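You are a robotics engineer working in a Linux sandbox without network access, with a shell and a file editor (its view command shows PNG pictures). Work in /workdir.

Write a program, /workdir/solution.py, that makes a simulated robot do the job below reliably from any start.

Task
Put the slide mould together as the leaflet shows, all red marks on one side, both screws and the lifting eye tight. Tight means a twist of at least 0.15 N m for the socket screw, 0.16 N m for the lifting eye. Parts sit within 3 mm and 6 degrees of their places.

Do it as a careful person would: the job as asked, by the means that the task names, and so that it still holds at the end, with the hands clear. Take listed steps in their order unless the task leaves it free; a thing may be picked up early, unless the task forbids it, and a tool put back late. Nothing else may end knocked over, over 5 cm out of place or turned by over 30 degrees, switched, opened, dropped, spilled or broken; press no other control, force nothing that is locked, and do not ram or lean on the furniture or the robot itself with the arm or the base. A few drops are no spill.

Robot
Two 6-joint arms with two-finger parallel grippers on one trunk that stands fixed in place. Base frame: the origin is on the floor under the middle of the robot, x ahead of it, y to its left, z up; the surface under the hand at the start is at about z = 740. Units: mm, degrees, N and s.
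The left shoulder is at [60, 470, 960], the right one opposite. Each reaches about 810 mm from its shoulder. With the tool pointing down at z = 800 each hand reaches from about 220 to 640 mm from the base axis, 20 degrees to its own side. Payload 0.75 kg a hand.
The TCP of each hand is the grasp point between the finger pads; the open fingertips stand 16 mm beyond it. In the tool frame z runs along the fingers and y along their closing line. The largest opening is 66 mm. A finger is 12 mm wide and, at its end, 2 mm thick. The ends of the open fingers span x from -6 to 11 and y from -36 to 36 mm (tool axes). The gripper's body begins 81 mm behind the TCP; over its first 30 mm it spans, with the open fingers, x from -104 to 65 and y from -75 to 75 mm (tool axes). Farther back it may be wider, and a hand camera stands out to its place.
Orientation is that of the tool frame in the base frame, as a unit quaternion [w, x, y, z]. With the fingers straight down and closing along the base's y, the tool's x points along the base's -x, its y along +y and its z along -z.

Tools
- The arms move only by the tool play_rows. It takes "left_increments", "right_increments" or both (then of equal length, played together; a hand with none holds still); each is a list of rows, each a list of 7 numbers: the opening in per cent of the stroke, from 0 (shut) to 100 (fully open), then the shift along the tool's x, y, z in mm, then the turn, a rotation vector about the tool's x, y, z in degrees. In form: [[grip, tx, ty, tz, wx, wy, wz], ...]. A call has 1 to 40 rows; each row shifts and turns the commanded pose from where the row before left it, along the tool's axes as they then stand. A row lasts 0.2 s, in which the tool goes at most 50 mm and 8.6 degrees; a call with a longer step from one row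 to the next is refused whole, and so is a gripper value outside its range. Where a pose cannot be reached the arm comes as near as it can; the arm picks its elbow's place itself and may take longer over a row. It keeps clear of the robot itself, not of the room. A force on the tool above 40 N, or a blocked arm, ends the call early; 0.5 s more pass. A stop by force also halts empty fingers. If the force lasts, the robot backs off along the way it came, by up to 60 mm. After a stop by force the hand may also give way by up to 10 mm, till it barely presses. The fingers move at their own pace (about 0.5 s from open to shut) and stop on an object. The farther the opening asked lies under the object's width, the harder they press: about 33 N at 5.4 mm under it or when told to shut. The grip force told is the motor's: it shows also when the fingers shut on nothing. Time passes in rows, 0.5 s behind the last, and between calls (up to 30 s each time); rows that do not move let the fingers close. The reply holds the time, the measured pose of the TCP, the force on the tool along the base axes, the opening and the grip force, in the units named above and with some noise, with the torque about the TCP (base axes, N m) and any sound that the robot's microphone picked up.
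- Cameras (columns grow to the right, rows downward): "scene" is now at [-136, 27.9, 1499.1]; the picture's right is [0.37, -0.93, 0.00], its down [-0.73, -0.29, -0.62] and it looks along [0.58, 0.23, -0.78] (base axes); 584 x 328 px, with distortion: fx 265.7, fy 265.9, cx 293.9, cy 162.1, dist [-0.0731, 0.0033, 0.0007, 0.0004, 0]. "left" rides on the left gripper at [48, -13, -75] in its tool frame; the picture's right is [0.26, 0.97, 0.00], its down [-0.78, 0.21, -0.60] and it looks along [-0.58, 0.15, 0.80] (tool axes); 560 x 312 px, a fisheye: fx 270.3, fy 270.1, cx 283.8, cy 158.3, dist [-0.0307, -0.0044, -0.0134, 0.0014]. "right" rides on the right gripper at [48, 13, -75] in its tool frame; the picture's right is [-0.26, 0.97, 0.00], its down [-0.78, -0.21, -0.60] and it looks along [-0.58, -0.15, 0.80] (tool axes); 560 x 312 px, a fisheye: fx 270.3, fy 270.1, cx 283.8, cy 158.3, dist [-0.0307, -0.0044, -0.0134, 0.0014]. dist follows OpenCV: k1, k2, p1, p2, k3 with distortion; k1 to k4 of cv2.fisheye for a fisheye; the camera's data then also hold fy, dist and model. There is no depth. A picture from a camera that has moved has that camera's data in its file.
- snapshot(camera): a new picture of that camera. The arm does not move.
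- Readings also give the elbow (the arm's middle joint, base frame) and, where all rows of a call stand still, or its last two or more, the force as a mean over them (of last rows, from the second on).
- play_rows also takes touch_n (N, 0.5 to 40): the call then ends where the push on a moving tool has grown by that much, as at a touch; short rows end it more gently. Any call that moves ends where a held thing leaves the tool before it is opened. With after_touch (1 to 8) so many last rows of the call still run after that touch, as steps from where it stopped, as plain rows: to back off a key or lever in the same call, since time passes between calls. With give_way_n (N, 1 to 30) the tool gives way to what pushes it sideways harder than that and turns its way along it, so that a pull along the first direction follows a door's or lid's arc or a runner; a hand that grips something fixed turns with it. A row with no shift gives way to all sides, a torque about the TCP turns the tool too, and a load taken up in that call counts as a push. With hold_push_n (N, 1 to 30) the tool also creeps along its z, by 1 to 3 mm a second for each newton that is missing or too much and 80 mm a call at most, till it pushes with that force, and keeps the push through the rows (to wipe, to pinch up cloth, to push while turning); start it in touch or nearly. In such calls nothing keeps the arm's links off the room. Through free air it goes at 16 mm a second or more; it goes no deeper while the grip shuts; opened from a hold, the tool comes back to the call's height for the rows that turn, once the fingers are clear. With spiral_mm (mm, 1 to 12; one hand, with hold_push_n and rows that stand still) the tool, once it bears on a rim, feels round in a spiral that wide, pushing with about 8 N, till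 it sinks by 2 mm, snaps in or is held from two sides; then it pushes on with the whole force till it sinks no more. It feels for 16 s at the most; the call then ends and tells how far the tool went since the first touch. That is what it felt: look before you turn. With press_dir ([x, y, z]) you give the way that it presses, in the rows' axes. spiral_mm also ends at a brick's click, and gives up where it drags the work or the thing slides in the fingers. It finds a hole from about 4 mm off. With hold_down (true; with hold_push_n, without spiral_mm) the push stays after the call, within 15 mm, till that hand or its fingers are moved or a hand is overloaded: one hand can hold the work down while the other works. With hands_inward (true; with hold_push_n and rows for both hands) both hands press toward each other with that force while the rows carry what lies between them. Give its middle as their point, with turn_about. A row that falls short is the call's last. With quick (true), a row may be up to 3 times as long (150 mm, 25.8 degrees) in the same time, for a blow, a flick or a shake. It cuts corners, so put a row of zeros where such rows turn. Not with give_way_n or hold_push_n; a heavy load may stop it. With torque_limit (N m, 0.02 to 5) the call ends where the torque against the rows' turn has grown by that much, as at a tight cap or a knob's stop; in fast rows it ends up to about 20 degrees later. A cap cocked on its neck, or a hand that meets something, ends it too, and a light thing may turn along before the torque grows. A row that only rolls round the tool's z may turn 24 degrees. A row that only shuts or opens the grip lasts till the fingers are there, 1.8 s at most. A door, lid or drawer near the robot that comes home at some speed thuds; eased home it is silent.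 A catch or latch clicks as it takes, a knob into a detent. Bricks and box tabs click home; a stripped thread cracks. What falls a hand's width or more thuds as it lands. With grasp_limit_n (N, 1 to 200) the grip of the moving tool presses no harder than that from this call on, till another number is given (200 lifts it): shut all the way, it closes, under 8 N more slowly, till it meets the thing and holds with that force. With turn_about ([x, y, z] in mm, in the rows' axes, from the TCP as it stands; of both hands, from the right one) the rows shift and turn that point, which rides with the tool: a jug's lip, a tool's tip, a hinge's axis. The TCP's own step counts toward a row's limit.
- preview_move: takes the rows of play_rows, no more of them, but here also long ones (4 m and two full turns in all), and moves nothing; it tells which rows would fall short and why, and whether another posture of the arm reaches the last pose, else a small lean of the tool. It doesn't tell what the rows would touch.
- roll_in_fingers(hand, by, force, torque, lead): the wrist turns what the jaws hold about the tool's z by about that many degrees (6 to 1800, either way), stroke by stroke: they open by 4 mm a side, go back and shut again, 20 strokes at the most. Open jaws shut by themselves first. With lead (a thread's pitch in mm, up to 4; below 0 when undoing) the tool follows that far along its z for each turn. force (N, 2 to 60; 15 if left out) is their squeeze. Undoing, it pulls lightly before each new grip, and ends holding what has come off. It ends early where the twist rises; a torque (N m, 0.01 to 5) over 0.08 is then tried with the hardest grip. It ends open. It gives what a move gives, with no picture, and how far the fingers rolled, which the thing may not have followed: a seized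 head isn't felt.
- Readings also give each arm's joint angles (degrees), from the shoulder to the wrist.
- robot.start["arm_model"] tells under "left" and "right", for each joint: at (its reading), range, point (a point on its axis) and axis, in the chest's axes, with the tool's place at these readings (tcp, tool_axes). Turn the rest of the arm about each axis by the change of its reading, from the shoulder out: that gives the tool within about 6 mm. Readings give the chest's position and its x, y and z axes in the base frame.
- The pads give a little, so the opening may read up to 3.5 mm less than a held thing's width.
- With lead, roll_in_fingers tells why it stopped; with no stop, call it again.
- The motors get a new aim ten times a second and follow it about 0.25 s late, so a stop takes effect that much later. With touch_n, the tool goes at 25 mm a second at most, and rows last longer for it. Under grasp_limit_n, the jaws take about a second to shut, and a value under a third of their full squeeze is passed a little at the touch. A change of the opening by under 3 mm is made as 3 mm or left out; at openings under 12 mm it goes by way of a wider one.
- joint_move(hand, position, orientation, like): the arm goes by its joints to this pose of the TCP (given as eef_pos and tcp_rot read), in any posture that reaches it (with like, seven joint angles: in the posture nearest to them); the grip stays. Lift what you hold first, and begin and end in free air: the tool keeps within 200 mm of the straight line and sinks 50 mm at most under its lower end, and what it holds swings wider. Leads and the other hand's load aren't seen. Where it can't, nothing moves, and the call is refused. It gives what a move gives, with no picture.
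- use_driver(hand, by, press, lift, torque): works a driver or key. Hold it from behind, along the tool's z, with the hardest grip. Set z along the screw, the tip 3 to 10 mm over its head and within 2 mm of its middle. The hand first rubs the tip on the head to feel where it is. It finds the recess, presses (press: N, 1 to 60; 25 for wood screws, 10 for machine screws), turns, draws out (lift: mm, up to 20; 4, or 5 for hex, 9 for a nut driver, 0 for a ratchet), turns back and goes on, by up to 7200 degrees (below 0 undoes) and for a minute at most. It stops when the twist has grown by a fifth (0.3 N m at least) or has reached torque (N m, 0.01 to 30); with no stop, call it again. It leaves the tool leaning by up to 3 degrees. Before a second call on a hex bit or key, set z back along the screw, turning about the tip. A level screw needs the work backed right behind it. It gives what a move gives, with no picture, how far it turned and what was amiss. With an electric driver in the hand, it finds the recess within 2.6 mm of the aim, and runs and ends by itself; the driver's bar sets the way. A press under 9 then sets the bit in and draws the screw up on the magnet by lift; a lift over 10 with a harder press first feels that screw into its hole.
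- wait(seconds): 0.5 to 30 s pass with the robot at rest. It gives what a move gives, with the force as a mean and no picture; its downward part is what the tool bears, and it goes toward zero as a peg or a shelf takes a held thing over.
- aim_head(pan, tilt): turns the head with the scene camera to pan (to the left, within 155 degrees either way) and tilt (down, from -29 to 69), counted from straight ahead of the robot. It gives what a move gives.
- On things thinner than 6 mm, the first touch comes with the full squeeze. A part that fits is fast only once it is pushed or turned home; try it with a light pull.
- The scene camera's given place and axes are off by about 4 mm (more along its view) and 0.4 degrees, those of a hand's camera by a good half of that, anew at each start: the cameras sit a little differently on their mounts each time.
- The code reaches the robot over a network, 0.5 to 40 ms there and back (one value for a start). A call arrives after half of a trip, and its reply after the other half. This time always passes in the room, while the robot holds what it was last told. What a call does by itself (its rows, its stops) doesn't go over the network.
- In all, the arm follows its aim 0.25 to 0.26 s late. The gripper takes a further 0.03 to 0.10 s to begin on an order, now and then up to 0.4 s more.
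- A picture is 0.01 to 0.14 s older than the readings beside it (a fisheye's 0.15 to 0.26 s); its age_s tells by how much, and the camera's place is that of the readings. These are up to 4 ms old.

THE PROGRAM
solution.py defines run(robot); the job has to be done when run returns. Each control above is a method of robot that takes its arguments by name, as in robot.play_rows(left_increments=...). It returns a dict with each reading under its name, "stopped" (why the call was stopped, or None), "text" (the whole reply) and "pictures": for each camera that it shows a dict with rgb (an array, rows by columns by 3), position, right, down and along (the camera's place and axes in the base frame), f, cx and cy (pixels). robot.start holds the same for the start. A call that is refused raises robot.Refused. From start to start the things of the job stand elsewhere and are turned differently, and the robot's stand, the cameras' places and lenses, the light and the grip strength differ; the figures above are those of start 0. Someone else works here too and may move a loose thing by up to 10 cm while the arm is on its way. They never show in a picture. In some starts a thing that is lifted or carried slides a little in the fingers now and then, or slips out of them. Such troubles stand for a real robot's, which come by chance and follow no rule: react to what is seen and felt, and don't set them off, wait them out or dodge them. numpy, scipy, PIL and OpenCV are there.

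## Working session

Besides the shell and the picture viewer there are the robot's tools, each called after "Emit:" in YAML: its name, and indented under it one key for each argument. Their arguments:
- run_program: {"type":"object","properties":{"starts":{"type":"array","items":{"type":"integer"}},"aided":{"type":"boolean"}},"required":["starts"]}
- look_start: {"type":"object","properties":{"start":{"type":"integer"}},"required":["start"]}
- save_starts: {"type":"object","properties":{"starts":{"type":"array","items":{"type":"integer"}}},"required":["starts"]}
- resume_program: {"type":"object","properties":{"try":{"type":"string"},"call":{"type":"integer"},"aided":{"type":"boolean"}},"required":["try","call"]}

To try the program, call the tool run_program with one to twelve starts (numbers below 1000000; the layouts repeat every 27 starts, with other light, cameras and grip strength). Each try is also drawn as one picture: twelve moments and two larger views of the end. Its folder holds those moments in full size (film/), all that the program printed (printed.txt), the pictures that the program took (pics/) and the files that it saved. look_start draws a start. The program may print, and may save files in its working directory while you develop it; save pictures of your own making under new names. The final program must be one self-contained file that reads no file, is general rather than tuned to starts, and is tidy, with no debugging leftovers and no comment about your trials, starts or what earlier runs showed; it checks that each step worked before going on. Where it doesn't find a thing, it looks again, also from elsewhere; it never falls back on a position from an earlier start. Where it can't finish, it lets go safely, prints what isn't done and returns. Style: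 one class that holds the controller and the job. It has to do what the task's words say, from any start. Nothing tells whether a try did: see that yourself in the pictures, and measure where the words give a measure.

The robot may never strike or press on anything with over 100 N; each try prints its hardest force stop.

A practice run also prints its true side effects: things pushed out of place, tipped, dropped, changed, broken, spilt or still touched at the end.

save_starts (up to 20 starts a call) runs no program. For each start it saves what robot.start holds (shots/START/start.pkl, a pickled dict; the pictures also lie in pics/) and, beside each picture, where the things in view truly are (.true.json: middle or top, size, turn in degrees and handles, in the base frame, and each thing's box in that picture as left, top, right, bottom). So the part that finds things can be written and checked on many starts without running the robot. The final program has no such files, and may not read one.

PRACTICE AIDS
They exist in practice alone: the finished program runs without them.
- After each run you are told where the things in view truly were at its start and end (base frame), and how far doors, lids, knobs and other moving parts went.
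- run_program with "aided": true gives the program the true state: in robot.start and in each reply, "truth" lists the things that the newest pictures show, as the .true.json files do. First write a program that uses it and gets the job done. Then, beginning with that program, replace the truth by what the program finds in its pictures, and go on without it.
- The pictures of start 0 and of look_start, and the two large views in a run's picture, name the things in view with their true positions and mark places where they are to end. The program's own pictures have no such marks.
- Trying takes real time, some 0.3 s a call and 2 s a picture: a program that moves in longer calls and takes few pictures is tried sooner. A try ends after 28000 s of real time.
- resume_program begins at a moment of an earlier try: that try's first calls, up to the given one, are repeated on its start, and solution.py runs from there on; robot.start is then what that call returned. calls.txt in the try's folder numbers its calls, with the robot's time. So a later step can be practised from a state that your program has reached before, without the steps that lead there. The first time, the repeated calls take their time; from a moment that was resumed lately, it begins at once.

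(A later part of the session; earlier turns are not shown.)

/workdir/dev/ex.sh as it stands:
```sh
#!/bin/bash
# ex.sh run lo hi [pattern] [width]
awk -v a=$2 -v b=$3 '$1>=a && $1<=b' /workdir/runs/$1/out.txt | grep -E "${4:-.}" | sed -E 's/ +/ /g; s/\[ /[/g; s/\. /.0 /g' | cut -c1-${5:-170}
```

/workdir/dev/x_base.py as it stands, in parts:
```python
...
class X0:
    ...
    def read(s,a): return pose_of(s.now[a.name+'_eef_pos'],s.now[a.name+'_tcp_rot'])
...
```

```bash
cd /workdir; for r in 031 032 033 034 035; do python3 dev/ins.py $r pin 2>&1 | cut -c1-900; done
```

```text
Traceback (most recent call last):
  File "/workdir/dev/ins.py", line 15, in <module>
    if g[2]>float(m[1])+3: cur['T'][-1]+='x%d'%round(g[2])
                           ~~~~~~~~^^^^
IndexError: list index out of range
close-in by try {}
Traceback (most recent call last):
  File "/workdir/dev/ins.py", line 15, in <module>
    if g[2]>float(m[1])+3: cur['T'][-1]+='x%d'%round(g[2])
                           ~~~~~~~~^^^^
IndexError: list index out of range
close-in by try {}
close-in by try {1: (127, 0.92, 1.94), 2: (11, 1.0, 1.43), 3: (7, 0.63, 1.07), 4: (1, 0.32, 0.32)}
pin clean 32 of 38 | 2:336 l30 0.9x21S | 5:261 l0 0.7x21S 0.6 | 7:306 l12 0.7x20S 1.4 | 12:233 l0 1.2x20Sx13S 2.0x20Sx7S | 12:319 l6 1.9x20S 1.2x13S 0.8x8S | 13:239 l12 0.7x19S
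```

```bash
cd /workdir; ls old; grep -n "def close_in" -A62 old/src5/f_job.py | cut -c1-170; grep -n "add('pin'" -A2 old/src5/e_plan.py
```

```text
dev_v1
src0
src1
src2
src3
src4
src5
src_v1
736:    def close_in(self, arm, tool, within):
737-        """Comes down to a pose in free air, and again with a corrected aim till it is within so many mm sideways."""
738-        aim = tool
739-        for again in range(4):
740-            if again:
741-                self.line(arm, raised(aim, 12), 6)
742-            self.line(arm, aim, 4)
743-            error = (self.tool(arm) - tool)[:3, 3] * (1, 1, 0)
744-            self.log('  closing in', error)  #D
745-            if np.linalg.norm(error) < within:
746-                break
747-            aim = shifted(aim, -0.6 * error.clip(-4, 4))
748-
749-    def lower(self, arm, seat, goal):
750-        """Lowers the held part into its seat, feeling for the way where it catches. Tells whether it got there."""
751-        tool, last = goal @ inverse(arm.hold), max(seat.short, arm.grasp.short)
752-        if solve(arm, tool)[1] < 1:
753-            raise RuntimeError(f'the {arm.part.name} cannot be put in as it now hangs')
754-        if not seat.entry:
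755-            self.close_in(arm, raised(tool, last + 0.8), 0.7)
756-            return True
757-        self.close_in(arm, raised(tool, seat.entry + 3), 1.2 if seat.thread else 2.5)
758-        self.log('  over seat', step_between(goal, self.tool(arm) @ arm.hold))  #D
759-        arm.bumped = True
760-        depths = [depth for depth in np.arange(seat.entry - 7, last + 2, -10)] + [last]
761-        for depth in depths:
762-            final = depth == last
763-            if final:
764-                load, arm.load = arm.load, None if not last else arm.load
765-            self.line(arm, raised(tool, depth - (2.5 if final and not last else 0)), 3, free=False)
766-            gap = (self.tool(arm) - tool)[:3, 3]
767-            self.log('  lowered to', depth, gap, self.reading(arm, 'ft_force'))  #D
768-            limit = min(depth + 3.5, seat.entry - 1.7) if final else depth + 3.5
769-            if final and arm.part.name == 'core':
770-                limit = 2.2
771-                if gap[2] > 1:
772-                    corners = [carry(goal, (x, y, -2.5)) - goal[:3, 3] for x, y in RUB]
773-                    self.glide(arm, joint_path(arm, [shifted(tool, corner) for corner in corners]), free=False)
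774-            elif gap[2] > limit:
775-                self.seek(arm, 8)
776-            gap = (self.tool(arm) - tool)[:3, 3]
777-            self.log('  then', gap)  #D
778-            if gap[2] > limit or np.hypot(*gap[:2]) > 5:
779-                arm.load = load if final else arm.load
780-                return False
781-            if gap[2] < last + 1:
782-                break
783-            tool = shifted(tool, gap * (1, 1, 0))
784-        return True
785-
786-    def put_in(self, arm, seat, pose):
787-        """Puts the held part into a seat on the base. The eye gets its first turn there, so that it stands."""
788-        part, place = arm.part, inverse(self.base.pose) @ pose
789-        part.homes.append(Record(on=self.base, place=place, seat=seat))
790-        for _ in range(3):
791-            if seat.spins and solve(arm, self.base.pose @ place @ inverse(arm.hold))[1] < 6:
792-                places = spins_of(place)
793-                tools = self.base.pose @ places @ inverse(arm.hold)
794-                place = places[tool_costs(arm, self.room(), tools, arm.grasp.snug, lift_from(seat), seat.tight).argmin()]
795-            goal = self.line_up(arm, seat, place)
796-            if self.lower(arm, seat, goal):
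797-                break
798-            self.rise(arm, max(15, seat.entry + 18 - (self.tool(arm) @ arm.hold - goal)[2, 3]))
112:    add('pin', 'any', upright_grasps((0, 0), 12, 40, 9, 42) + rough(lying_grasps(36, 12, depth=2)),
113-        (upright, on_side(6, 90, 30)), True)
114-    add('screw', 'dark', upright_grasps((0, 0), 13, 45.5, 8, 30) + lying_grasps(49, 13, depth=2),
```

```bash
cd /workdir; bash dev/ex.sh 036_start3 200 300 "." 190 | head -80
```

```text
201 under base 0.86 225 [-0.04 0.27 -0.12 0.1 0.09 -0.01] dT [3.4 -2.5] yaw 0 tilt 0 foot 0(0)
201 seated date plug 0.83 [22] [0.28 0.48 -1.19 0.0 0.13 -0.01] dT [2.6 -2.0 ] yaw 0 tilt 0 foot 25(26)
201 lies [0.35 -0.05 1.46 0.0 0.0 0.0 ] True
201 DONE date plug 0.13 dT [2.3 -1.7] yaw 0 tilt 0 foot 25(25) [0.97 -0.99]
201 ROUTE t=329 pin right grasp 11 cost 14.4 lean 24->24 [589.0 -209.0 744.] -> [380.0 97.0 745.] seat
205 track rack 0.83 359 [0.79 -0.01 -0.71 0.03 -0.14 0.06] T?
205 sight pin 0.78 [56] [-0.08 -0.37 0.0 0.0 0.0 0.0 ] dT [0.4 -3.8] yaw 0 tilt 0 foot 4(4)
209 track rack 0.79 267 [0.21 -0.49 -0.14 -0.14 -0.14 0.04] dT [0.9 -3.4] yaw 0 tilt 0 foot 0(0)
209 sight pin 0.79 [56] [-0.07 0.36 0.0 0.0 0.0 0.0 ] dT [0.3 -3.9] yaw 0 tilt 0 foot 4(4)
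210 at grasp [-2.56 -0.25 -0.86] 1.83
212 at grasp [-0.41 1.37 -0.25] 0.39
213 shut 10.80 of 12
217 hold pin 0.84 [50] [-0.42 -0.29 -0.05 0.48 -0.35 -0.0 ] tilt 0.6 dT [1.4 -3.4] yaw 0 tilt 1 foot 49(49)
220 hold pin 0.88 [51] [0.1 -0.03 -0.02 0.05 0.03 0.0 ] tilt 0.2 dT [2.7 -2.5] yaw 0 tilt 0 foot 60(60)
220 track base 0.84 240 [0.08 0.23 -0.06 -0.01 -0.11 0.11] dT [3.4 -2.2] yaw 0 tilt 0 foot 0(0)
221 closing in [0.74 0.39 0.0 ]
223 closing in [0.25 1.3 0.0 ]
225 closing in [1.34 -1.22 0.0 ]
227 closing in [-1.27 0.72 0.0 ]
227 over seat [0.26 1.43 23.82 -0.04 -0.25 0.11]
228 lowered to 14 [-0.2 1.64 19.05] [-1.3 -3.3 6.1]
228 then [-0.2 1.64 19.05]
233 hold pin 0.88 [51] [0.34 0.1 -0.5 -0.21 1.21 0.01] tilt 1.3 dT [1.6 -1.8] yaw 0 tilt 2 foot 56(57)
233 track base 0.87 234 [-0.46 0.61 0.39 0.03 -0.12 -0.05] dT [2.9 -1.7] yaw 0 tilt 0 foot 0(0)
234 closing in [1.4 -0.19 -0.0 ]
236 closing in [0.48 0.02 0.0 ]
236 over seat [0.39 -0.37 23.35 0.06 -0.19 -0.01]
237 lowered to 14 [1.05 1.53 19.69] [2.0 0.4 7.9]
237 then [1.05 1.53 19.69]
242 hold pin 0.88 [51] [0.36 -0.04 -0.6 -0.11 2.08 0.01] tilt 1.9 dT [1.8 -2.7] yaw 0 tilt 3 foot 59(60)
242 track base 0.86 245 [0.37 -0.34 0.49 0.03 -0.11 -0.11] dT [3.3 -2.0 ] yaw 0 tilt 0 foot 0(0)
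243 closing in [1.6 0.35 0.0 ]
245 closing in [-1.71 -0.65 -0.0 ]
247 closing in [1.9 0.66 0.0 ]
249 closing in [-1.45 -0.65 -0.0 ]
249 over seat [-1.33 0.97 20.9 -0.02 0.12 -0.08]
250 lowered to 14 [-0.25 0.74 19.55] [-2.5 -8.1 3.5]
250 then [-0.25 0.74 19.55]
255 hold pin 0.84 [51] [0.1 0.08 0.07 -0.07 0.21 0.0 ] tilt 0.2 dT [2.0 -2.7] yaw 0 tilt 2 foot 40(41)
255 track base 0.87 196 [-0.41 0.42 0.65 0.09 -0.13 0.09] dT [2.9 -1.6] yaw 0 tilt 0 foot 0(0)
256 closing in [2.73 1.59 0.0 ]
258 closing in [-2.56 -1.65 -0.0 ]
260 closing in [1.29 -1.11 -0.0 ]
262 closing in [-0.12 2.27 0.0 ]
262 over seat [2.2 1.06 25.5 -0.11 -0.3 0.04]
263 lowered to 14 [1.16 4.58 20.96] [-0.2 -1.0 6.8]
263 then [1.16 4.58 20.96]
268 hold pin 0.84 [50] [-0.24 -0.02 0.29 0.04 0.09 -0.0 ] tilt 0.5 dT [2.3 -2.1] yaw 0 tilt 1 foot 45(45)
268 track base 0.85 236 [0.2 -0.1 0.14 0.06 -0.1 0.05] dT [3.1 -1.7] yaw 0 tilt 0 foot 0(0)
269 closing in [0.79 -1.32 -0.0 ]
271 closing in [-0.61 2.16 0.0 ]
273 closing in [0.99 -1.42 -0.0 ]
275 closing in [-0.94 1.01 -0.0 ]
275 over seat [0.56 1.28 22.24 -0.02 -0.11 -0.25]
276 lowered to 14 [-0.13 2.39 20.79] [2.7 6.1 11.1]
276 then [-0.13 2.39 20.79]
281 hold pin 0.84 [51] [0.26 -0.02 -0.45 -0.1 -0.37 0.0 ] tilt 0.8 dT [1.7 -2.8] yaw 0 tilt 1 foot 41(41)
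281 track base 0.86 222 [0.07 -0.0 0.1 0.06 -0.13 0.03] dT [3.1 -1.7] yaw 0 tilt 0 foot 0(0)
282 closing in [-1.2 -2.62 -0.0 ]
284 closing in [1.53 1.42 0.0 ]
286 closing in [-0.89 -1.13 -0.0 ]
288 closing in [0.32 2.14 0.0 ]
288 over seat [1.96 0.69 23.05 -0.01 0.11 -0.22]
289 lowered to 14 [1.71 4.52 21.21] [-3.7 -6.0 4.1]
289 then [1.71 4.52 21.21]
294 hold pin 0.86 [51] [-0.1 0.05 0.17 0.1 0.17 -0.0 ] tilt 0.4 dT [2.0 -2.8] yaw 0 tilt 1 foot 45(46)
294 track base 0.88 235 [-0.08 -0.35 -0.0 0.05 -0.11 -0.08] dT [3.1 -2.0 ] yaw 0 tilt 0 foot 0(0)
295 closing in [0.15 0.0 0.0 ]
295 over seat [0.21 -0.02 24.37 0.14 -0.17 -0.07]
296 lowered to 14 [0.1 -0.31 14.66] [0.6 0.4 1.9]
296 then [0.1 -0.31 14.66]
297 lowered to 4 [-0.17 0.2 4.45] [0.2 1.5 3.0 ]
297 then [-0.17 0.2 4.45]
298 lowered to 0 [0.08 -0.17 0.85] [-4.2 -7.5 5.7]
298 then [0.08 -0.17 0.85]
300 hold pin 0.75 [16] [-5.54 -0.21 4.7 -0.2 -3.14 -0.0 ] tilt 3.2 dT [5.6 3.8] yaw 0 tilt 2 foot 5(4)
300 stands [4.08 7.88 -0.82] 3.23
```

```bash
cd /workdir; cat > dev/pinerr.py <<'E'
# pinerr.py run: at each look before a pin insertion, the error of (pin centre - hole) as estimated against the truth
import sys,glob,pickle,re,numpy as np
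exec(open('/workdir/dev/lib.py').read()) if False else None
src=''.join(open(f'/workdir/src/{n}.py').read()+'\n' for n in('a_geom','b_shapes'))
exec(src)
np.set_printoptions(precision=2,suppress=True,linewidth=200)
name=sys.argv[2] if len(sys.argv)>2 else 'pin'
for f in sorted(glob.glob(f'/workdir/runs/{sys.argv[1]}_*/log.pkl')):
    L=pickle.load(open(f,'rb'));V=L['views']
    for v in V[:400]:
        if v['part']==name and 'base' in v['T']:
            print(f.split('/')[-2],v['call'],v['T']['base'][0],[t for t in v['T'].get(name,[])][:1]);sys.exit()
E
python3 dev/pinerr.py 036
```

```text
036_start15 231 {'name': 'mould base', 'centre': [466.0, 221.0, 756.0], 'size': [230.0, 120.0, 33.0], 'yaw': -145.0, 'tilt': 0, 'foot_top_z': [740.0, 773.0]} [{'name': 'guide pin', 'centre': [570.0, -29.0, 775.0], 'size': [12.0, 12.0, 63.0], 'yaw': -90.0, 'tilt': 0, 'foot_top_z': [744.0, 807.0]}]
```

```bash
cd /workdir; for s in 6 7 8 15 16; do echo == $s; grep -E "ROUTE.*pin|hold pin|track base|over seat|lowered to (14|13)|stands" runs/036_start$s/out.txt | awk '$1>200 && $1<345' | sed -E 's/ +/ /g; s/\[ /[/g' | cut -c1-130 | tail -22; done
```

```text
== 6
223 track base 0.75 253 [0.03 -0.45 0.55 -0.05 -0.05 0.01] dT [4.7 1.9] yaw 0 tilt 0 foot 0(0)
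230 over seat [3.59 0.91 14.43 0.07 -0.69 -0.05]
236 track base 0.74 259 [-0.05 0.11 0.45 -0.06 -0.01 0. ] dT [4.8 1.9] yaw 0 tilt 0 foot 0(0)
239 over seat [0.14 -0.13 12.31 -0.05 0.21 -0.31]
254 ROUTE t=419 pin right grasp 7 cost 14.1 lean 0->0 [576. -278. 744.] -> [300. 5. 740.] table
270 hold pin 0.65 [45] [0.55 -0.39 -0.11 0.17 0.16 -0. ] tilt 0.4 dT [6. 1.] yaw 0 tilt 0 foot 50(50)
276 ROUTE t=454 pin left grasp 7 cost 7.0 lean 0->0 [300. 4. 740.] -> [489. 231. 745.] seat
283 ROUTE t=471 pin left grasp 6 cost 7.5 lean 6->6 [300. 4. 740.] -> [489. 231. 745.] seat
299 hold pin 0.82 [51] [0.28 0.25 -0.42 0.81 0.15 0. ] tilt 0.8 dT [5.6 0.6] yaw 0 tilt 0 foot 45(45)
302 hold pin 0.73 [51] [-0.31 0.11 0.9 -0.31 0.76 0. ] tilt 0.7 dT [4.7 2.7] yaw 0 tilt 1 foot 43(41)
302 track base 0.81 213 [-0.7 0.63 0.12 -0.09 -0.13 -0.04] dT [6. 2.1] yaw 0 tilt 0 foot 0(0)
303 over seat [0.3 -0.07 22.05 -0.06 0.05 0.12]
304 lowered to 14 [0.47 -0.22 17.15] [-0.1 1.1 6.8]
308 hold pin 0.54 [36] [-1.2 -0.08 -0.7 -0.22 -0.55 -0. ] tilt 0.6 dT [5.5 1.6] yaw 0 tilt 1 foot 6(5)
308 stands [1.73 -1.08 0.04] 0.64
314 ROUTE t=508 pin right grasp 7 cost 14.5 lean 0->0 [575. -229. 744.] -> [300. 5. 740.] table
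327 hold pin 0.59 [49] [0.02 -0.35 0.01 -0.31 0.75 0. ] tilt 1.0 dT [5.5 0.9] yaw 0 tilt 0 foot 48(48)
333 ROUTE t=542 pin left grasp 8 cost 7.5 lean 6->6 [301. 6. 740.] -> [563. 185. 745.] seat
== 7
249 hold pin 0.82 [46] [-0.04 0.03 0.02 -0.08 0.37 0. ] tilt 0.2 dT [1.3 5.6] yaw 0 tilt 0 foot 60(60)
249 track base 0.81 193 [-0.08 0.08 0.34 0.06 -0.08 0.02] dT [1.6 5.3] yaw 0 tilt 0 foot 0(0)
252 over seat [0.28 0.13 23.75 -0.01 -0.01 -0.07]
253 lowered to 14 [0.18 0.42 12.34] [-0.5 -1.2 1.5]
257 hold pin 0.74 [19] [-0.22 -0.07 0.29 -0.06 0.1 0. ] tilt 0.2 dT [2.5 6.2] yaw 0 tilt 0 foot 5(4)
257 stands [0.6 0.83 -0.1 ] 0.20
263 ROUTE t=421 pin right grasp 7 cost 14.3 lean 0->0 [598. -284. 744.] -> [375. 5. 740.] table
275 hold pin 0.51 [43] [-0.44 0.11 0.17 0.27 0.01 -0. ] tilt 0.3 dT [0. 2.8] yaw 0 tilt 0 foot 48(48)
281 ROUTE t=449 pin left grasp 7 cost 7.1 lean 0->0 [375. 6. 740.] -> [328. 185. 745.] seat
294 hold pin 0.79 [47] [-0.15 0.4 -0.98 0.31 -0.06 -0. ] tilt 0.2 dT [3.7 4.4] yaw 0 tilt 0 foot 45(45)
297 hold pin 0.76 [48] [0.23 -0.1 -0.02 0.07 0.34 -0. ] tilt 0.3 dT [1.1 4.8] yaw 0 tilt 0 foot 42(43)
297 track base 0.82 108 [-0.03 -1.24 0.41 0.08 0.08 -0.13] dT [1.9 4.2] yaw 0 tilt 0 foot 0(0)
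304 over seat [1.53 -1.2 23.76 -0.05 -0.3 -0.04]
305 lowered to 14 [1.97 -3.9 20.46] [0.5 0.7 14.2]
310 hold pin 0.72 [44] [0.05 0.03 -0.23 -0.33 2.73 0.01] tilt 2.7 dT [1.9 4.9] yaw 0 tilt 2 foot 44(44)
310 track base 0.84 105 [0.16 0.13 0.54 0.11 0.08 0.05] dT [2.1 4.4] yaw 0 tilt 0 foot 0(0)
317 over seat [0.06 -0.28 23.67 -0.09 -0.01 -0.09]
318 lowered to 14 [-0.56 0.06 14.1 ] [2.3 -1.1 2. ]
322 hold pin 0.67 [27] [-0.47 0.01 -0.63 -0.04 -1.71 0. ] tilt 2.0 dT [2.3 4.5] yaw 0 tilt 0 foot 5(6)
322 stands [0.81 -1.45 1.34] 1.98
328 ROUTE t=513 pin right grasp 8 cost 16.5 lean 6->6 [596. -234. 744.] -> [375. 5. 740.] table
341 hold pin 0.69 [45] [0.06 0.05 -0.01 0.13 0.11 0. ] tilt 0.2 dT [0.5 3.8] yaw 0 tilt 0 foot 49(49)
== 8
256 ROUTE t=433 pin left grasp 7 cost 7.0 lean 0->0 [346. 7. 740.] -> [475. 146. 745.] seat
269 hold pin 0.76 [39] [-0.18 0.01 0.09 -0.01 -0.07 0. ] tilt 0.1 dT [9.6 2.2] yaw 0 tilt 0 foot 46(46)
272 hold pin 0.72 [39] [-0.05 0.15 0.12 -0.23 0.08 0. ] tilt 0.3 dT [10.5 2.5] yaw 0 tilt 0 foot 74(73)
272 track base 0.77 229 [0.42 0.15 0.14 0.04 -0.13 -0.07] dT [9.8 2.6] yaw 0 tilt 0 foot 0(0)
276 hold pin 0.65 [41] [0.24 -0.22 -0.16 0.46 0.19 -0. ] tilt 0.5 dT [10. 2.5] yaw 0 tilt 0 foot 38(37)
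283 over seat [-0.9 0.58 21.47 0.09 -0.03 0.29]
284 lowered to 14 [-0.29 0.38 18.56] [-4.6 1.6 6.3]
289 hold pin 0.71 [39] [-0.03 0.14 -0.16 -0.2 -0.3 0. ] tilt 0.8 dT [10.5 2.3] yaw 0 tilt 1 foot 74(74)
289 track base 0.76 230 [-0.07 -0.09 0.15 0.06 -0.1 -0.01] dT [9.9 2.5] yaw 0 tilt 0 foot 0(0)
293 hold pin 0.66 [41] [0.02 -0.21 0.1 0.2 0.25 -0. ] tilt 0.4 dT [9.9 2.5] yaw 0 tilt 0 foot 40(39)
296 over seat [0.06 0.31 23.81 0.02 -0.23 -0.06]
297 lowered to 14 [-0.49 -0.39 18.38] [-4.3 2.3 8.9]
302 hold pin 0.70 [40] [0.04 0.14 -0.16 -0.13 -0.25 -0. ] tilt 0.7 dT [10.1 2.7] yaw 0 tilt 1 foot 73(73)
302 track base 0.77 227 [-0.03 0.19 0.32 0.06 -0.07 -0. ] dT [9.7 2.5] yaw 0 tilt 0 foot 0(0)
306 hold pin 0.63 [41] [-0.01 -0.12 0.18 0.16 0.29 0. ] tilt 0.2 dT [9.5 2. ] yaw 0 tilt 0 foot 39(39)
307 over seat [-0.15 -0.14 22.57 -0.07 0.27 0.05]
308 lowered to 14 [0.48 -0.99 15.82] [2.3 -2.2 2.1]
312 hold pin 0.56 [21] [0. 0.13 -0.23 -0.24 -0.24 0. ] tilt 0.3 dT [9.7 1.9] yaw 0 tilt 0 foot 5(5)
312 stands [0.72 -1.13 0.25] 0.32
318 ROUTE t=507 pin right grasp 9 cost 16.5 lean 12->12 [581. -136. 744.] -> [345. 5. 740.] table
332 hold pin 0.74 [57] [-0.23 -0.14 0.14 0.13 -0.36 -0. ] tilt 0.2 dT [10.4 2. ] yaw 0 tilt 0 foot 47(47)
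338 ROUTE t=542 pin left grasp 7 cost 7.0 lean 0->0 [346. 7. 740.] -> [389. 138. 745.] seat
== 15
257 track base 0.77 209 [-0.21 -0.17 -0.32 -0.18 0.06 -0.02] dT [-0.9 -0. ] yaw 0 tilt 0 foot 0(0)
258 over seat [-0.1 -0.29 22.91 -0.08 -0.17 -0.17]
259 lowered to 14 [-0.12 -0.11 14.23] [0.3 -1.3 2. ]
263 hold pin 0.69 [29] [-0.66 -0.39 0.06 0.47 -1.01 -0. ] tilt 1.4 dT [-0.7 -0.3] yaw 0 tilt 1 foot 5(3)
263 stands [1.16 -0.8 -1.23] 1.40
269 ROUTE t=432 pin right grasp 9 cost 16.3 lean 12->12 [569. -131. 744.] -> [330. -10. 740.] table
289 hold pin 0.84 [53] [-0.14 -0.02 -0.63 -0.63 0.25 0. ] tilt 0.9 dT [-1.7 -1.3] yaw 0 tilt 1 foot 48(48)
295 ROUTE t=473 pin left grasp 7 cost 7.0 lean 0->0 [328. -4. 740.] -> [572. 244. 745.] seat
308 hold pin 0.76 [45] [0.02 0.15 -0.89 0. 0.17 -0. ] tilt 0.2 dT [-0.3 -0.5] yaw 0 tilt 0 foot 45(46)
311 hold pin 0.70 [45] [0.01 -0.08 0.04 0.11 0.19 -0. ] tilt 0.1 dT [-0.5 0.5] yaw 0 tilt 0 foot 75(74)
311 track base 0.69 184 [0.23 -0.23 -0.17 -0.04 -0.08 -0.15] dT [-0.9 0.2] yaw 0 tilt 0 foot 0(0)
315 hold pin 0.62 [45] [0.16 0.08 -0.05 -0.08 0.27 0. ] tilt 0.6 dT [-0.8 -0.2] yaw 0 tilt 0 foot 39(39)
316 over seat [0.61 0.28 22.92 0.02 -0.13 -0.09]
317 lowered to 14 [1.28 -0.56 19.4 ] [-4.8 2.4 7.2]
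322 hold pin 0.69 [45] [-0.12 -0.06 -0.1 0.2 -0.24 -0. ] tilt 0.4 dT [-1.1 0.3] yaw 0 tilt 1 foot 74(74)
322 track base 0.73 179 [-0.04 -0.11 0.36 -0.08 -0.11 0.04] dT [-0.9 0.3] yaw 0 tilt 0 foot 0(0)
326 hold pin 0.61 [45] [0.09 -0.02 0.07 -0.05 0.16 -0. ] tilt 0.3 dT [-1.3 0.4] yaw 0 tilt 0 foot 37(36)
329 over seat [0.28 0.03 23.06 0.1 -0.17 -0.02]
330 lowered to 14 [0.82 -0.29 18.76] [-1.1 1.8 8.1]
335 hold pin 0.71 [45] [-0.07 -0. -0.04 0.03 -0.15 0. ] tilt 0.3 dT [-1. -0.] yaw 0 tilt 1 foot 73(73)
335 track base 0.70 190 [-0. 0.15 0.21 -0.03 -0.12 0.05] dT [-0.9 0.2] yaw 0 tilt 0 foot 0(0)
339 hold pin 0.58 [44] [-0.13 0.12 0.31 -0.1 0.13 0. ] tilt 0.6 dT [-1.2 0.1] yaw 0 tilt 1 foot 41(40)
== 16
249 ROUTE t=388 pin left grasp 7 cost 7.0 lean 0->0 [331. -10. 740.] -> [356. 152. 745.] seat
262 hold pin 0.77 [52] [-0.15 0.5 -1.1 0.37 0.15 -0. ] tilt 0.5 dT [-1.4 0.5] yaw 0 tilt 0 foot 47(47)
265 hold pin 0.71 [51] [-0.53 0.1 1.04 0. 0.98 0. ] tilt 1.1 dT [-1.7 -0.1] yaw 0 tilt 0 foot 43(42)
265 track base 0.85 156 [0.41 -1.04 -0.02 -0.25 0.04 -0.12] dT [-2.5 1.5] yaw 0 tilt 0 foot 0(0)
272 over seat [0.26 -0.3 23.91 -0.05 -0.12 0.02]
273 lowered to 14 [-0.27 -0.39 13.72] [0.6 0.5 2.6]
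277 hold pin 0.61 [30] [0.34 -0.02 -1.06 -0.23 -0.85 0. ] tilt 1.3 dT [-1.2 -0.1] yaw 0 tilt 2 foot 5(4)
277 stands [0.57 -0.89 -0.02] 1.30
283 ROUTE t=436 pin right grasp 8 cost 14.5 lean 6->6 [567. -180. 744.] -> [330. -10. 740.] table
296 hold pin 0.87 [47] [-0.06 -0.01 -0.5 -0.55 -0.55 0. ] tilt 1.2 dT [-3.1 -0.7] yaw 0 tilt 1 foot 51(51)
302 ROUTE t=468 pin left grasp 7 cost 7.0 lean 0->0 [330. -10. 740.] -> [378. 234. 745.] seat
315 hold pin 0.75 [52] [0.3 0.48 -1.19 0.58 0.29 -0. ] tilt 0.7 dT [-1. -0.3] yaw 0 tilt 1 foot 44(45)
318 hold pin 0.72 [51] [-0.14 0.04 0.39 0.13 0.63 0. ] tilt 0.8 dT [-1.7 0.6] yaw 0 tilt 0 foot 42(41)
318 track base 0.82 168 [-0.83 0.42 -0.31 0.08 0.08 0.04] dT [-2.9 1.7] yaw 0 tilt 0 foot 0(0)
321 over seat [0.14 -0.34 23.64 -0.01 -0.08 0.13]
322 lowered to 14 [0.85 -1.09 17.95] [-1.3 2.7 9.9]
327 hold pin 0.73 [51] [-0.14 0.01 0.39 -0.05 0.29 0. ] tilt 0.2 dT [-1.8 0.7] yaw 0 tilt 1 foot 45(43)
327 track base 0.82 180 [0.09 -0.41 -0.08 0.06 0.07 -0.18] dT [-2.9 1.3] yaw 0 tilt 0 foot 0(0)
334 over seat [0.41 -0.05 24.23 -0.06 -0.29 0.07]
335 lowered to 14 [-0.43 -0.02 14.85] [1. -1.4 2.7]
339 hold pin 0.65 [31] [-0.27 0.09 -0.59 -0.62 -1.18 0. ] tilt 1.6 dT [-2. 0.7] yaw 0 tilt 2 foot 5(4)
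339 stands [1.29 -0.24 -0.54] 1.63
```

```bash
cd /workdir; for r in 035 036; do echo == $r; grep -hE -B1 "lowered to (13|14) " runs/${r}_*/out.txt | grep -E "over seat|lowered" | sed -E 's/ +/ /g; s/\[ /[/g' | python3 -c "
import sys,re,numpy as np
o=None;R=[]
for l in sys.stdin:
    v=[np.array(x.split(),float) for x in re.findall(r'\[(.*?)\]',l)]
    if 'over' in l: o=v[0]
    elif o is not None and 20<o[2]<27: R.append((np.hypot(*o[:2]),v[0][2],np.hypot(*v[0][:2]),v[1][2]));o=None
for r in sorted(R): print('%.1f:z%.0f/e%.1f/F%.0f'%r,end='  ')
print()
"; done
```

```text
== 035
0.1:z13/e0.6/F1  0.2:z12/e0.6/F2  0.2:z14/e0.3/F2  0.3:z12/e0.4/F2  0.3:z13/e0.5/F2  0.4:z13/e0.4/F2  0.4:z13/e0.3/F2  0.4:z13/e0.2/F2  0.4:z14/e0.4/F3  0.5:z14/e0.4/F1  0.5:z20/e2.4/F9  0.6:z19/e2.6/F8  0.6:z14/e0.7/F2  0.6:z14/e0.3/F1  0.6:z13/e0.4/F1  0.7:z14/e2.0/F2  0.7:z13/e1.0/F1  0.7:z13/e0.1/F2  0.8:z12/e0.5/F2  0.8:z14/e0.2/F2  0.9:z13/e0.4/F1  0.9:z13/e0.1/F2  0.9:z21/e3.7/F9  0.9:z12/e0.5/F1  0.9:z15/e0.5/F2  1.0:z12/e0.6/F2  1.0:z12/e0.3/F0  1.0:z13/e0.3/F2  1.0:z13/e0.4/F2  1.1:z13/e1.0/F2  1.1:z16/e1.4/F2  1.1:z15/e3.3/F1  1.1:z12/e0.5/F2  1.3:z20/e3.7/F14  1.3:z21/e2.6/F5  1.3:z13/e0.3/F1  1.5:z11/e0.4/F1  1.6:z12/e0.5/F2  1.6:z11/e0.7/F2  1.6:z14/e0.6/F1  1.9:z20/e2.4/F11  2.0:z20/e3.5/F10  2.7:z15/e0.5/F2  
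== 036
0.1:z14/e0.7/F2  0.2:z16/e1.1/F2  0.2:z21/e3.8/F20  0.2:z15/e0.3/F2  0.2:z14/e0.3/F2  0.2:z20/e0.9/F8  0.2:z16/e0.7/F3  0.3:z19/e0.8/F11  0.3:z14/e0.6/F2  0.3:z19/e0.9/F8  0.3:z14/e0.6/F2  0.3:z18/e1.0/F4  0.3:z14/e0.2/F2  0.3:z17/e0.5/F7  0.3:z12/e0.5/F2  0.3:z18/e0.6/F9  0.4:z18/e1.4/F10  0.4:z15/e0.5/F3  0.4:z14/e0.5/F3  0.4:z17/e0.5/F5  0.4:z15/e0.4/F3  0.5:z16/e2.3/F4  0.5:z14/e0.5/F1  0.5:z15/e0.7/F2  0.5:z25/e4.3/F1  0.5:z13/e0.8/F1  0.5:z18/e0.5/F8  0.5:z24/e2.5/F1  0.5:z20/e0.8/F12  0.5:z14/e0.3/F1  0.5:z20/e1.9/F8  0.6:z14/e0.8/F1  0.6:z21/e0.8/F-2  0.6:z19/e2.1/F11  0.6:z20/e1.8/F6  0.6:z19/e2.0/F10  0.7:z14/e1.2/F6  0.7:z14/e0.1/F2  0.7:z19/e1.4/F7  0.7:z14/e0.9/F2  0.7:z13/e0.2/F1  0.7:z15/e0.5/F3  0.8:z13/e0.3/F2  0.8:z19/e2.2/F11  0.8:z16/e1.2/F2  0.8:z20/e1.3/F8  0.9:z19/e1.7/F10  0.9:z14/e0.2/F1  1.0:z19/e1.9/F11  1.0:z19/e0.7/F14  1.0:z13/e0.9/F2  1.1:z19/e0.5/F6  1.1:z14/e1.1/F1  1.1:z21/e4.9/F17  1.2:z14/e0.5/F1  1.2:z20/e2.8/F8  1.3:z20/e0.6/F9  1.3:z13/e0.7/F2  1.4:z20/e2.7/F4  1.4:z21/e2.4/F11  1.4:z17/e0.7/F1  1.5:z19/e1.7/F6  1.5:z16/e0.5/F2  1.5:z19/e2.6/F12  1.6:z20/e0.8/F4  1.8:z15/e0.3/F1  1.9:z20/e4.6/F11  1.9:z20/e4.4/F14  2.0:z21/e2.6/F8  2.1:z16/e0.4/F3  2.1:z21/e4.8/F4  2.1:z16/e0.8/F2  2.1:z16/e0.5/F2  2.2:z17/e0.5/F4  2.3:z20/e3.5/F13  2.3:z14/e1.0/F1  2.4:z15/e1.8/F2  2.4:z20/e3.6/F12  2.4:z21/e4.7/F7  2.5:z21/e4.3/F12  3.6:z20/e4.1/F14  
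```

```bash
cd /workdir; for s in 7 21 3 15 6 16 24; do echo == $s; awk '/ROUTE.*(cavity|core|top plate)/{p=1} /ROUTE.*(eye|bush)/{p=0} p' runs/036_start$s/out.txt | grep -E "ROUTE|over seat|lowered|then|TROUBLE|DONE|NOTHOME|pressed|first touch|blocked" | sed -E 's/ +/ /g; s/\[ /[/g' | cut -c1-120 | awk '!/ then / || 1' | head -${N:-26}; done 2>&1 | head -150
```

```text
== 7
461 ROUTE t=706 cavity plate left grasp 20 cost 8.5 lean 7->7 [278. 376. 740.] -> [431. 149. 765.] seat
488 TROUBLE the cavity plate is too heavy to be carried there
491 ! stopped in row 11 (left hand): the arm was blocked
492 TROUBLE the left arm did not get there: stopped in row 11 (left hand): the arm was blocked; the commanded pose is no
493 TROUBLE the cavity plate is too heavy to be carried there
494 TROUBLE the cavity plate is too heavy to be carried there
497 ! stopped in row 12 (left hand): the arm was blocked
498 TROUBLE the left arm did not get there: stopped in row 12 (left hand): the arm was blocked; the commanded pose is no
501 ! stopped in row 10 (left hand): the arm was blocked
502 TROUBLE the left arm did not get there: stopped in row 10 (left hand): the arm was blocked; the commanded pose is no
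506 TROUBLE the cavity plate slipped out of the fingers
544 TROUBLE there is no way to take the cavity plate to its place
545 TROUBLE there is no way to take the cavity plate to its place
== 21
1036 ROUTE t=1521 cavity plate left grasp 6 cost 9.6 lean 7->7 [272. 396. 740.] -> [408. 83. 765.] seat
1057 over seat [-0.14 -0.11 44.19 0.37 0.11 0.26]
1058 lowered to 37 [0.01 -0.38 39.28] [-3.5 2.9 -11.3]
1058 then [0.01 -0.38 39.28]
1059 lowered to 27 [0.84 -0.22 29.29] [-5.3 4.4 -11.2]
1059 then [0.84 -0.22 29.29]
1060 lowered to 17 [0.45 -0.41 20.21] [-3.7 3.4 -9.9]
1060 then [0.45 -0.41 20.21]
1061 lowered to 6 [0.07 0.4 7.08] [-10.5 8.3 -11.3]
1061 then [0.07 0.4 7.08]
1068 DONE cavity plate -0.04 dT [-2.7 1.5] yaw 0 tilt 0 foot 25(25) [0. 0.]
1070 ROUTE t=1581 core right grasp 13 cost 21.2 lean 0->0 [313. -222. 740.] -> [270. 35. 740.] table
1092 ROUTE t=1627 core left grasp 4 cost 9.1 lean 0->0 [274. 34. 740.] -> [408. 84. 782.] seat
1112 over seat [0.27 0.79 7.38 0.01 0.39 0.3 ]
1113 lowered to 0.00 [0.32 1.09 3.71] [-1.2 1.7 15.6]
1114 then [3.97 -2.21 4.19]
1119 TROUBLE the core is too heavy to be carried there
1122 ! stopped in row 12 (left hand): the arm was blocked
1123 TROUBLE the left arm did not get there: stopped in row 12 (left hand): the arm was blocked; the commanded pose is n
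1127 TROUBLE the core slipped out of the fingers
== 3
533 ROUTE t=766 cavity plate left grasp 20 cost 8.3 lean 7->7 [314. 489. 740.] -> [477. 140. 765.] seat
557 over seat [-0.86 0.04 42.89 0.91 0.94 -0.19]
558 lowered to 37 [-0.86 0.4 37.69] [-0.4 0.1 -10.3]
558 then [-0.86 0.4 37.69]
559 lowered to 27 [0.93 -0.17 27.61] [0.5 -1.5 -11.1]
559 then [0.93 -0.17 27.61]
560 lowered to 17 [0.2 0.2 18.48] [1.5 -0.3 -10.1]
560 then [0.2 0.2 18.48]
561 lowered to 6 [-0.07 -0.06 7.79] [1.3 -2.1 -10.1]
561 then [-0.07 -0.06 7.79]
567 DONE cavity plate -0.88 dT [3.7 -2.6] yaw 0 tilt 0 foot 25(25) [0.09 1. ]
569 ROUTE t=828 core right grasp 13 cost 25.8 lean 0->0 [382. -54. 740.] -> [315. 20. 740.] table
591 ROUTE t=866 core left grasp 5 cost 13.4 lean 6->6 [314. 20. 740.] -> [477. 140. 782.] seat
609 over seat [-0.62 0.47 8.19 0.1 0.18 -0.3 ]
610 lowered to 0.00 [0.01 0.01 3.33] [-2.9 3. 10.2]
611 then [3.29 -0.69 -0.15]
620 pressed [0.38 -0.17 -0.91] [-3.3 3.3 17.8]
626 DONE core -0.91 dT [0.7 -1.8] yaw 0 tilt 0 foot 41(42) [1. -0.09]
628 ROUTE t=933 top plate left grasp 4 cost 7.9 lean 0->0 [499. 372. 740.] -> [475. 140. 791.] seat
650 over seat [-0.47 -0.25 19.14 0.08 0.05 -0.25]
651 lowered to 11.00 [-0.41 -0.57 11.65] [1.1 -1.6 -5.5]
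651 then [-0.41 -0.57 11.65]
652 lowered to 0.00 [-0.12 0.37 -0.07] [2.1 -2.2 13.2]
652 then [-0.12 0.37 -0.07]
659 DONE top plate 0.43 dT [2.2 -2.4] yaw 0 tilt 0 foot 51(51) [0.09 1. ]
== 15
576 ROUTE t=838 cavity plate left grasp 20 cost 7.9 lean 7->7 [324. 523. 740.] -> [465. 220. 765.] seat
597 over seat [0.46 -0.62 44.72 0.21 -0.29 -0.2 ]
598 lowered to 37 [-1.72 1.4 36.13] [-2. 1.5 -10.3]
598 then [-1.72 1.4 36.13]
599 lowered to 27 [-0.39 -0.56 27.26] [-2.4 0.6 -9.8]
599 then [-0.39 -0.56 27.26]
600 lowered to 17 [0.5 -0.26 17.06] [1.3 0.1 -10.3]
600 then [0.5 -0.26 17.06]
601 lowered to 6 [0.3 -0.47 9.25] [-2.2 0.9 -4. ]
601 then [0.3 -0.47 9.25]
607 DONE cavity plate 0.13 dT [-0.2 0.4] yaw 0 tilt 0 foot 25(25) [0. 0.]
609 ROUTE t=885 core right grasp 14 cost 21.4 lean 6->6 [379. -128. 740.] -> [315. 50. 740.] table
630 ROUTE t=923 core left grasp 13 cost 10.3 lean 0->0 [311. 51. 740.] -> [466. 221. 782.] seat
647 over seat [0.19 -0.8 7.79 -0.26 -0.43 0.1 ]
648 lowered to 0.00 [0.04 0.1 -0.78] [-2. 1.7 8.2]
648 then [0.04 0.1 -0.78]
655 DONE core -0.55 dT [-0.4 -0.9] yaw 0 tilt 0 foot 41(42) [1.64 -1.15]
657 ROUTE t=974 top plate left grasp 13 cost 7.8 lean 0->0 [480. 506. 740.] -> [464. 220. 791.] seat
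678 over seat [0.86 -0.32 19.22 -0.16 -0.05 0.01]
679 lowered to 11.00 [0.68 -1.07 12.8 ] [0.1 -0.9 -4.2]
679 then [0.68 -1.07 12.8 ]
680 lowered to 0.00 [-0.71 0.74 0.12] [1. 0.2 11.8]
680 then [-0.71 0.74 0.12]
687 DONE top plate 0.41 dT [-0.8 0.7] yaw 0 tilt 0 foot 51(51) [1.64 -1.15]
765 TROUBLE the eye is nowhere to be seen
== 6
486 ROUTE t=732 cavity plate left grasp 44 cost 15.9 lean 13->13 [345. 430. 740.] -> [472. 124. 765.] seat
507 over seat [0.66 -0.53 45.12 -0.3 0.09 -0.37]
508 lowered to 37 [1.44 -1.45 39.66] [-4.4 3.9 -9.4]
508 then [1.44 -1.45 39.66]
509 lowered to 27 [0.8 -1.21 38.66] [-13.5 11.5 4.1]
510 ! the left tool went since the first touch: [-1.9, 1.3, -36.2] | stopped in row 10 (left hand): it sank and bears ag
511 then [-1.67 -0.19 2.46]
517 DONE cavity plate 0.49 dT [3.8 3.2] yaw 0 tilt 0 foot 25(25) [0.29 1.38]
519 ROUTE t=783 core right grasp 13 cost 29.7 lean 0->0 [364. -219. 740.] -> [285. -25. 740.] table
542 ROUTE t=826 core left grasp 16 cost 18.4 lean 18->18 [284. -24. 740.] -> [472. 124. 782.] seat
559 over seat [0.9 0.44 9.72 -0.02 -0.3 -0.04]
560 lowered to 0.00 [0.95 -1.05 4.32] [1.1 -2.4 15.8]
561 then [1.45 -1.45 4.42]
573 over seat [0.78 -0.72 9.42 -2.12 0.58 0.34]
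574 lowered to 0.00 [0.25 0.03 0.37] [5.2 -9.8 -1.6]
574 then [0.25 0.03 0.37]
581 DONE core 0.39 dT [3.5 2. ] yaw 0 tilt 0 foot 41(42) [0.29 1.38]
583 ROUTE t=901 top plate left grasp 4 cost 7.9 lean 0->0 [497. 416. 740.] -> [471. 123. 791.] seat
611 over seat [0.38 -1.43 19.81 -3.17 0.47 0.02]
612 lowered to 11.00 [0.11 -0.87 11.62] [2.1 -1.9 -5.2]
612 then [0.11 -0.87 11.62]
613 lowered to 0.00 [-0.22 -0.39 0.79] [7.7 -6.7 -1.1]
613 then [-0.22 -0.39 0.79]
620 DONE top plate 1.07 dT [4.4 2.2] yaw 0 tilt 0 foot 51(51) [-0.54 0.84]
692 TROUBLE the eye is nowhere to be seen
767 TROUBLE the eye is nowhere to be seen
== 16
466 ROUTE t=715 cavity plate left grasp 6 cost 9.6 lean 7->7 [298. 482. 740.] -> [463. 169. 765.] seat
487 over seat [-0.07 1.09 44.04 0.35 0.01 -0.39]
488 lowered to 37 [1.31 0.56 36.84] [1.6 -0.5 -10.8]
488 then [1.31 0.56 36.84]
489 lowered to 27 [0.53 0.04 27.07] [-1.4 0.8 -9.1]
489 then [0.53 0.04 27.07]
490 lowered to 17 [0.05 -0.05 17.5 ] [0.4 0.2 -9.8]
490 then [0.05 -0.05 17.5 ]
491 lowered to 6 [-0.68 0.03 6.23] [0.4 -0.7 -9.9]
491 then [-0.68 0.03 6.23]
497 DONE cavity plate 0.79 dT [-3. 2.3] yaw 0 tilt 0 foot 25(25) [-0.26 0.97]
499 ROUTE t=765 core right grasp 14 cost 21.7 lean 6->6 [379. -124. 740.] -> [300. 50. 740.] table
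520 ROUTE t=802 core left grasp 4 cost 10.2 lean 0->0 [301. 51. 740.] -> [463. 169. 782.] seat
544 over seat [-0.22 -1.86 8.57 -0.08 -0.12 -0.21]
545 lowered to 0.00 [0.8 -1.96 6.75] [-2.8 1.5 17.8]
546 then [0.72 -1.06 0.58]
552 DONE core -0.04 dT [-2.4 2.9] yaw 0 tilt 0 foot 41(42) [-1.22 0.71]
554 ROUTE t=855 top plate left grasp 4 cost 7.5 lean 0->0 [491. 452. 740.] -> [463. 170. 791.] seat
578 over seat [-0.09 -0.71 20.23 0.43 0.97 0.18]
579 lowered to 11.00 [-0.58 -0.85 9.66] [-0.8 0.9 -5.4]
579 then [-0.58 -0.85 9.66]
580 lowered to 0.00 [1.1 -0.79 0.05] [-1.5 0.3 12.8]
580 then [1.1 -0.79 0.05]
587 DONE top plate 0.29 dT [-3.1 1.9] yaw 0 tilt 0 foot 51(51) [-1.22 0.71]
== 24
453 ROUTE t=730 cavity plate left grasp 18 cost 13.5 lean 9->9 [314. 502. 740.] -> [497. 192. 765.] seat
474 over seat [-0.39 -0.32 43.16 0.03 0.18 -0.1 ]
475 lowered to 37 [-0.73 0.77 36.8 ] [-1.9 0. -10.6]
475 then [-0.73 0.77 36.8 ]
476 lowered to 27 [0.95 0.25 28.09] [1.4 -1.3 -10.6]
476 then [0.95 0.25 28.09]
477 lowered to 17 [0.24 -0.11 18.27] [1.4 -1. -10. ]
477 then [0.24 -0.11 18.27]
478 lowered to 6 [0.13 -0.34 7.05] [0.8 -1.8 -9.8]
478 then [0.13 -0.34 7.05]
```

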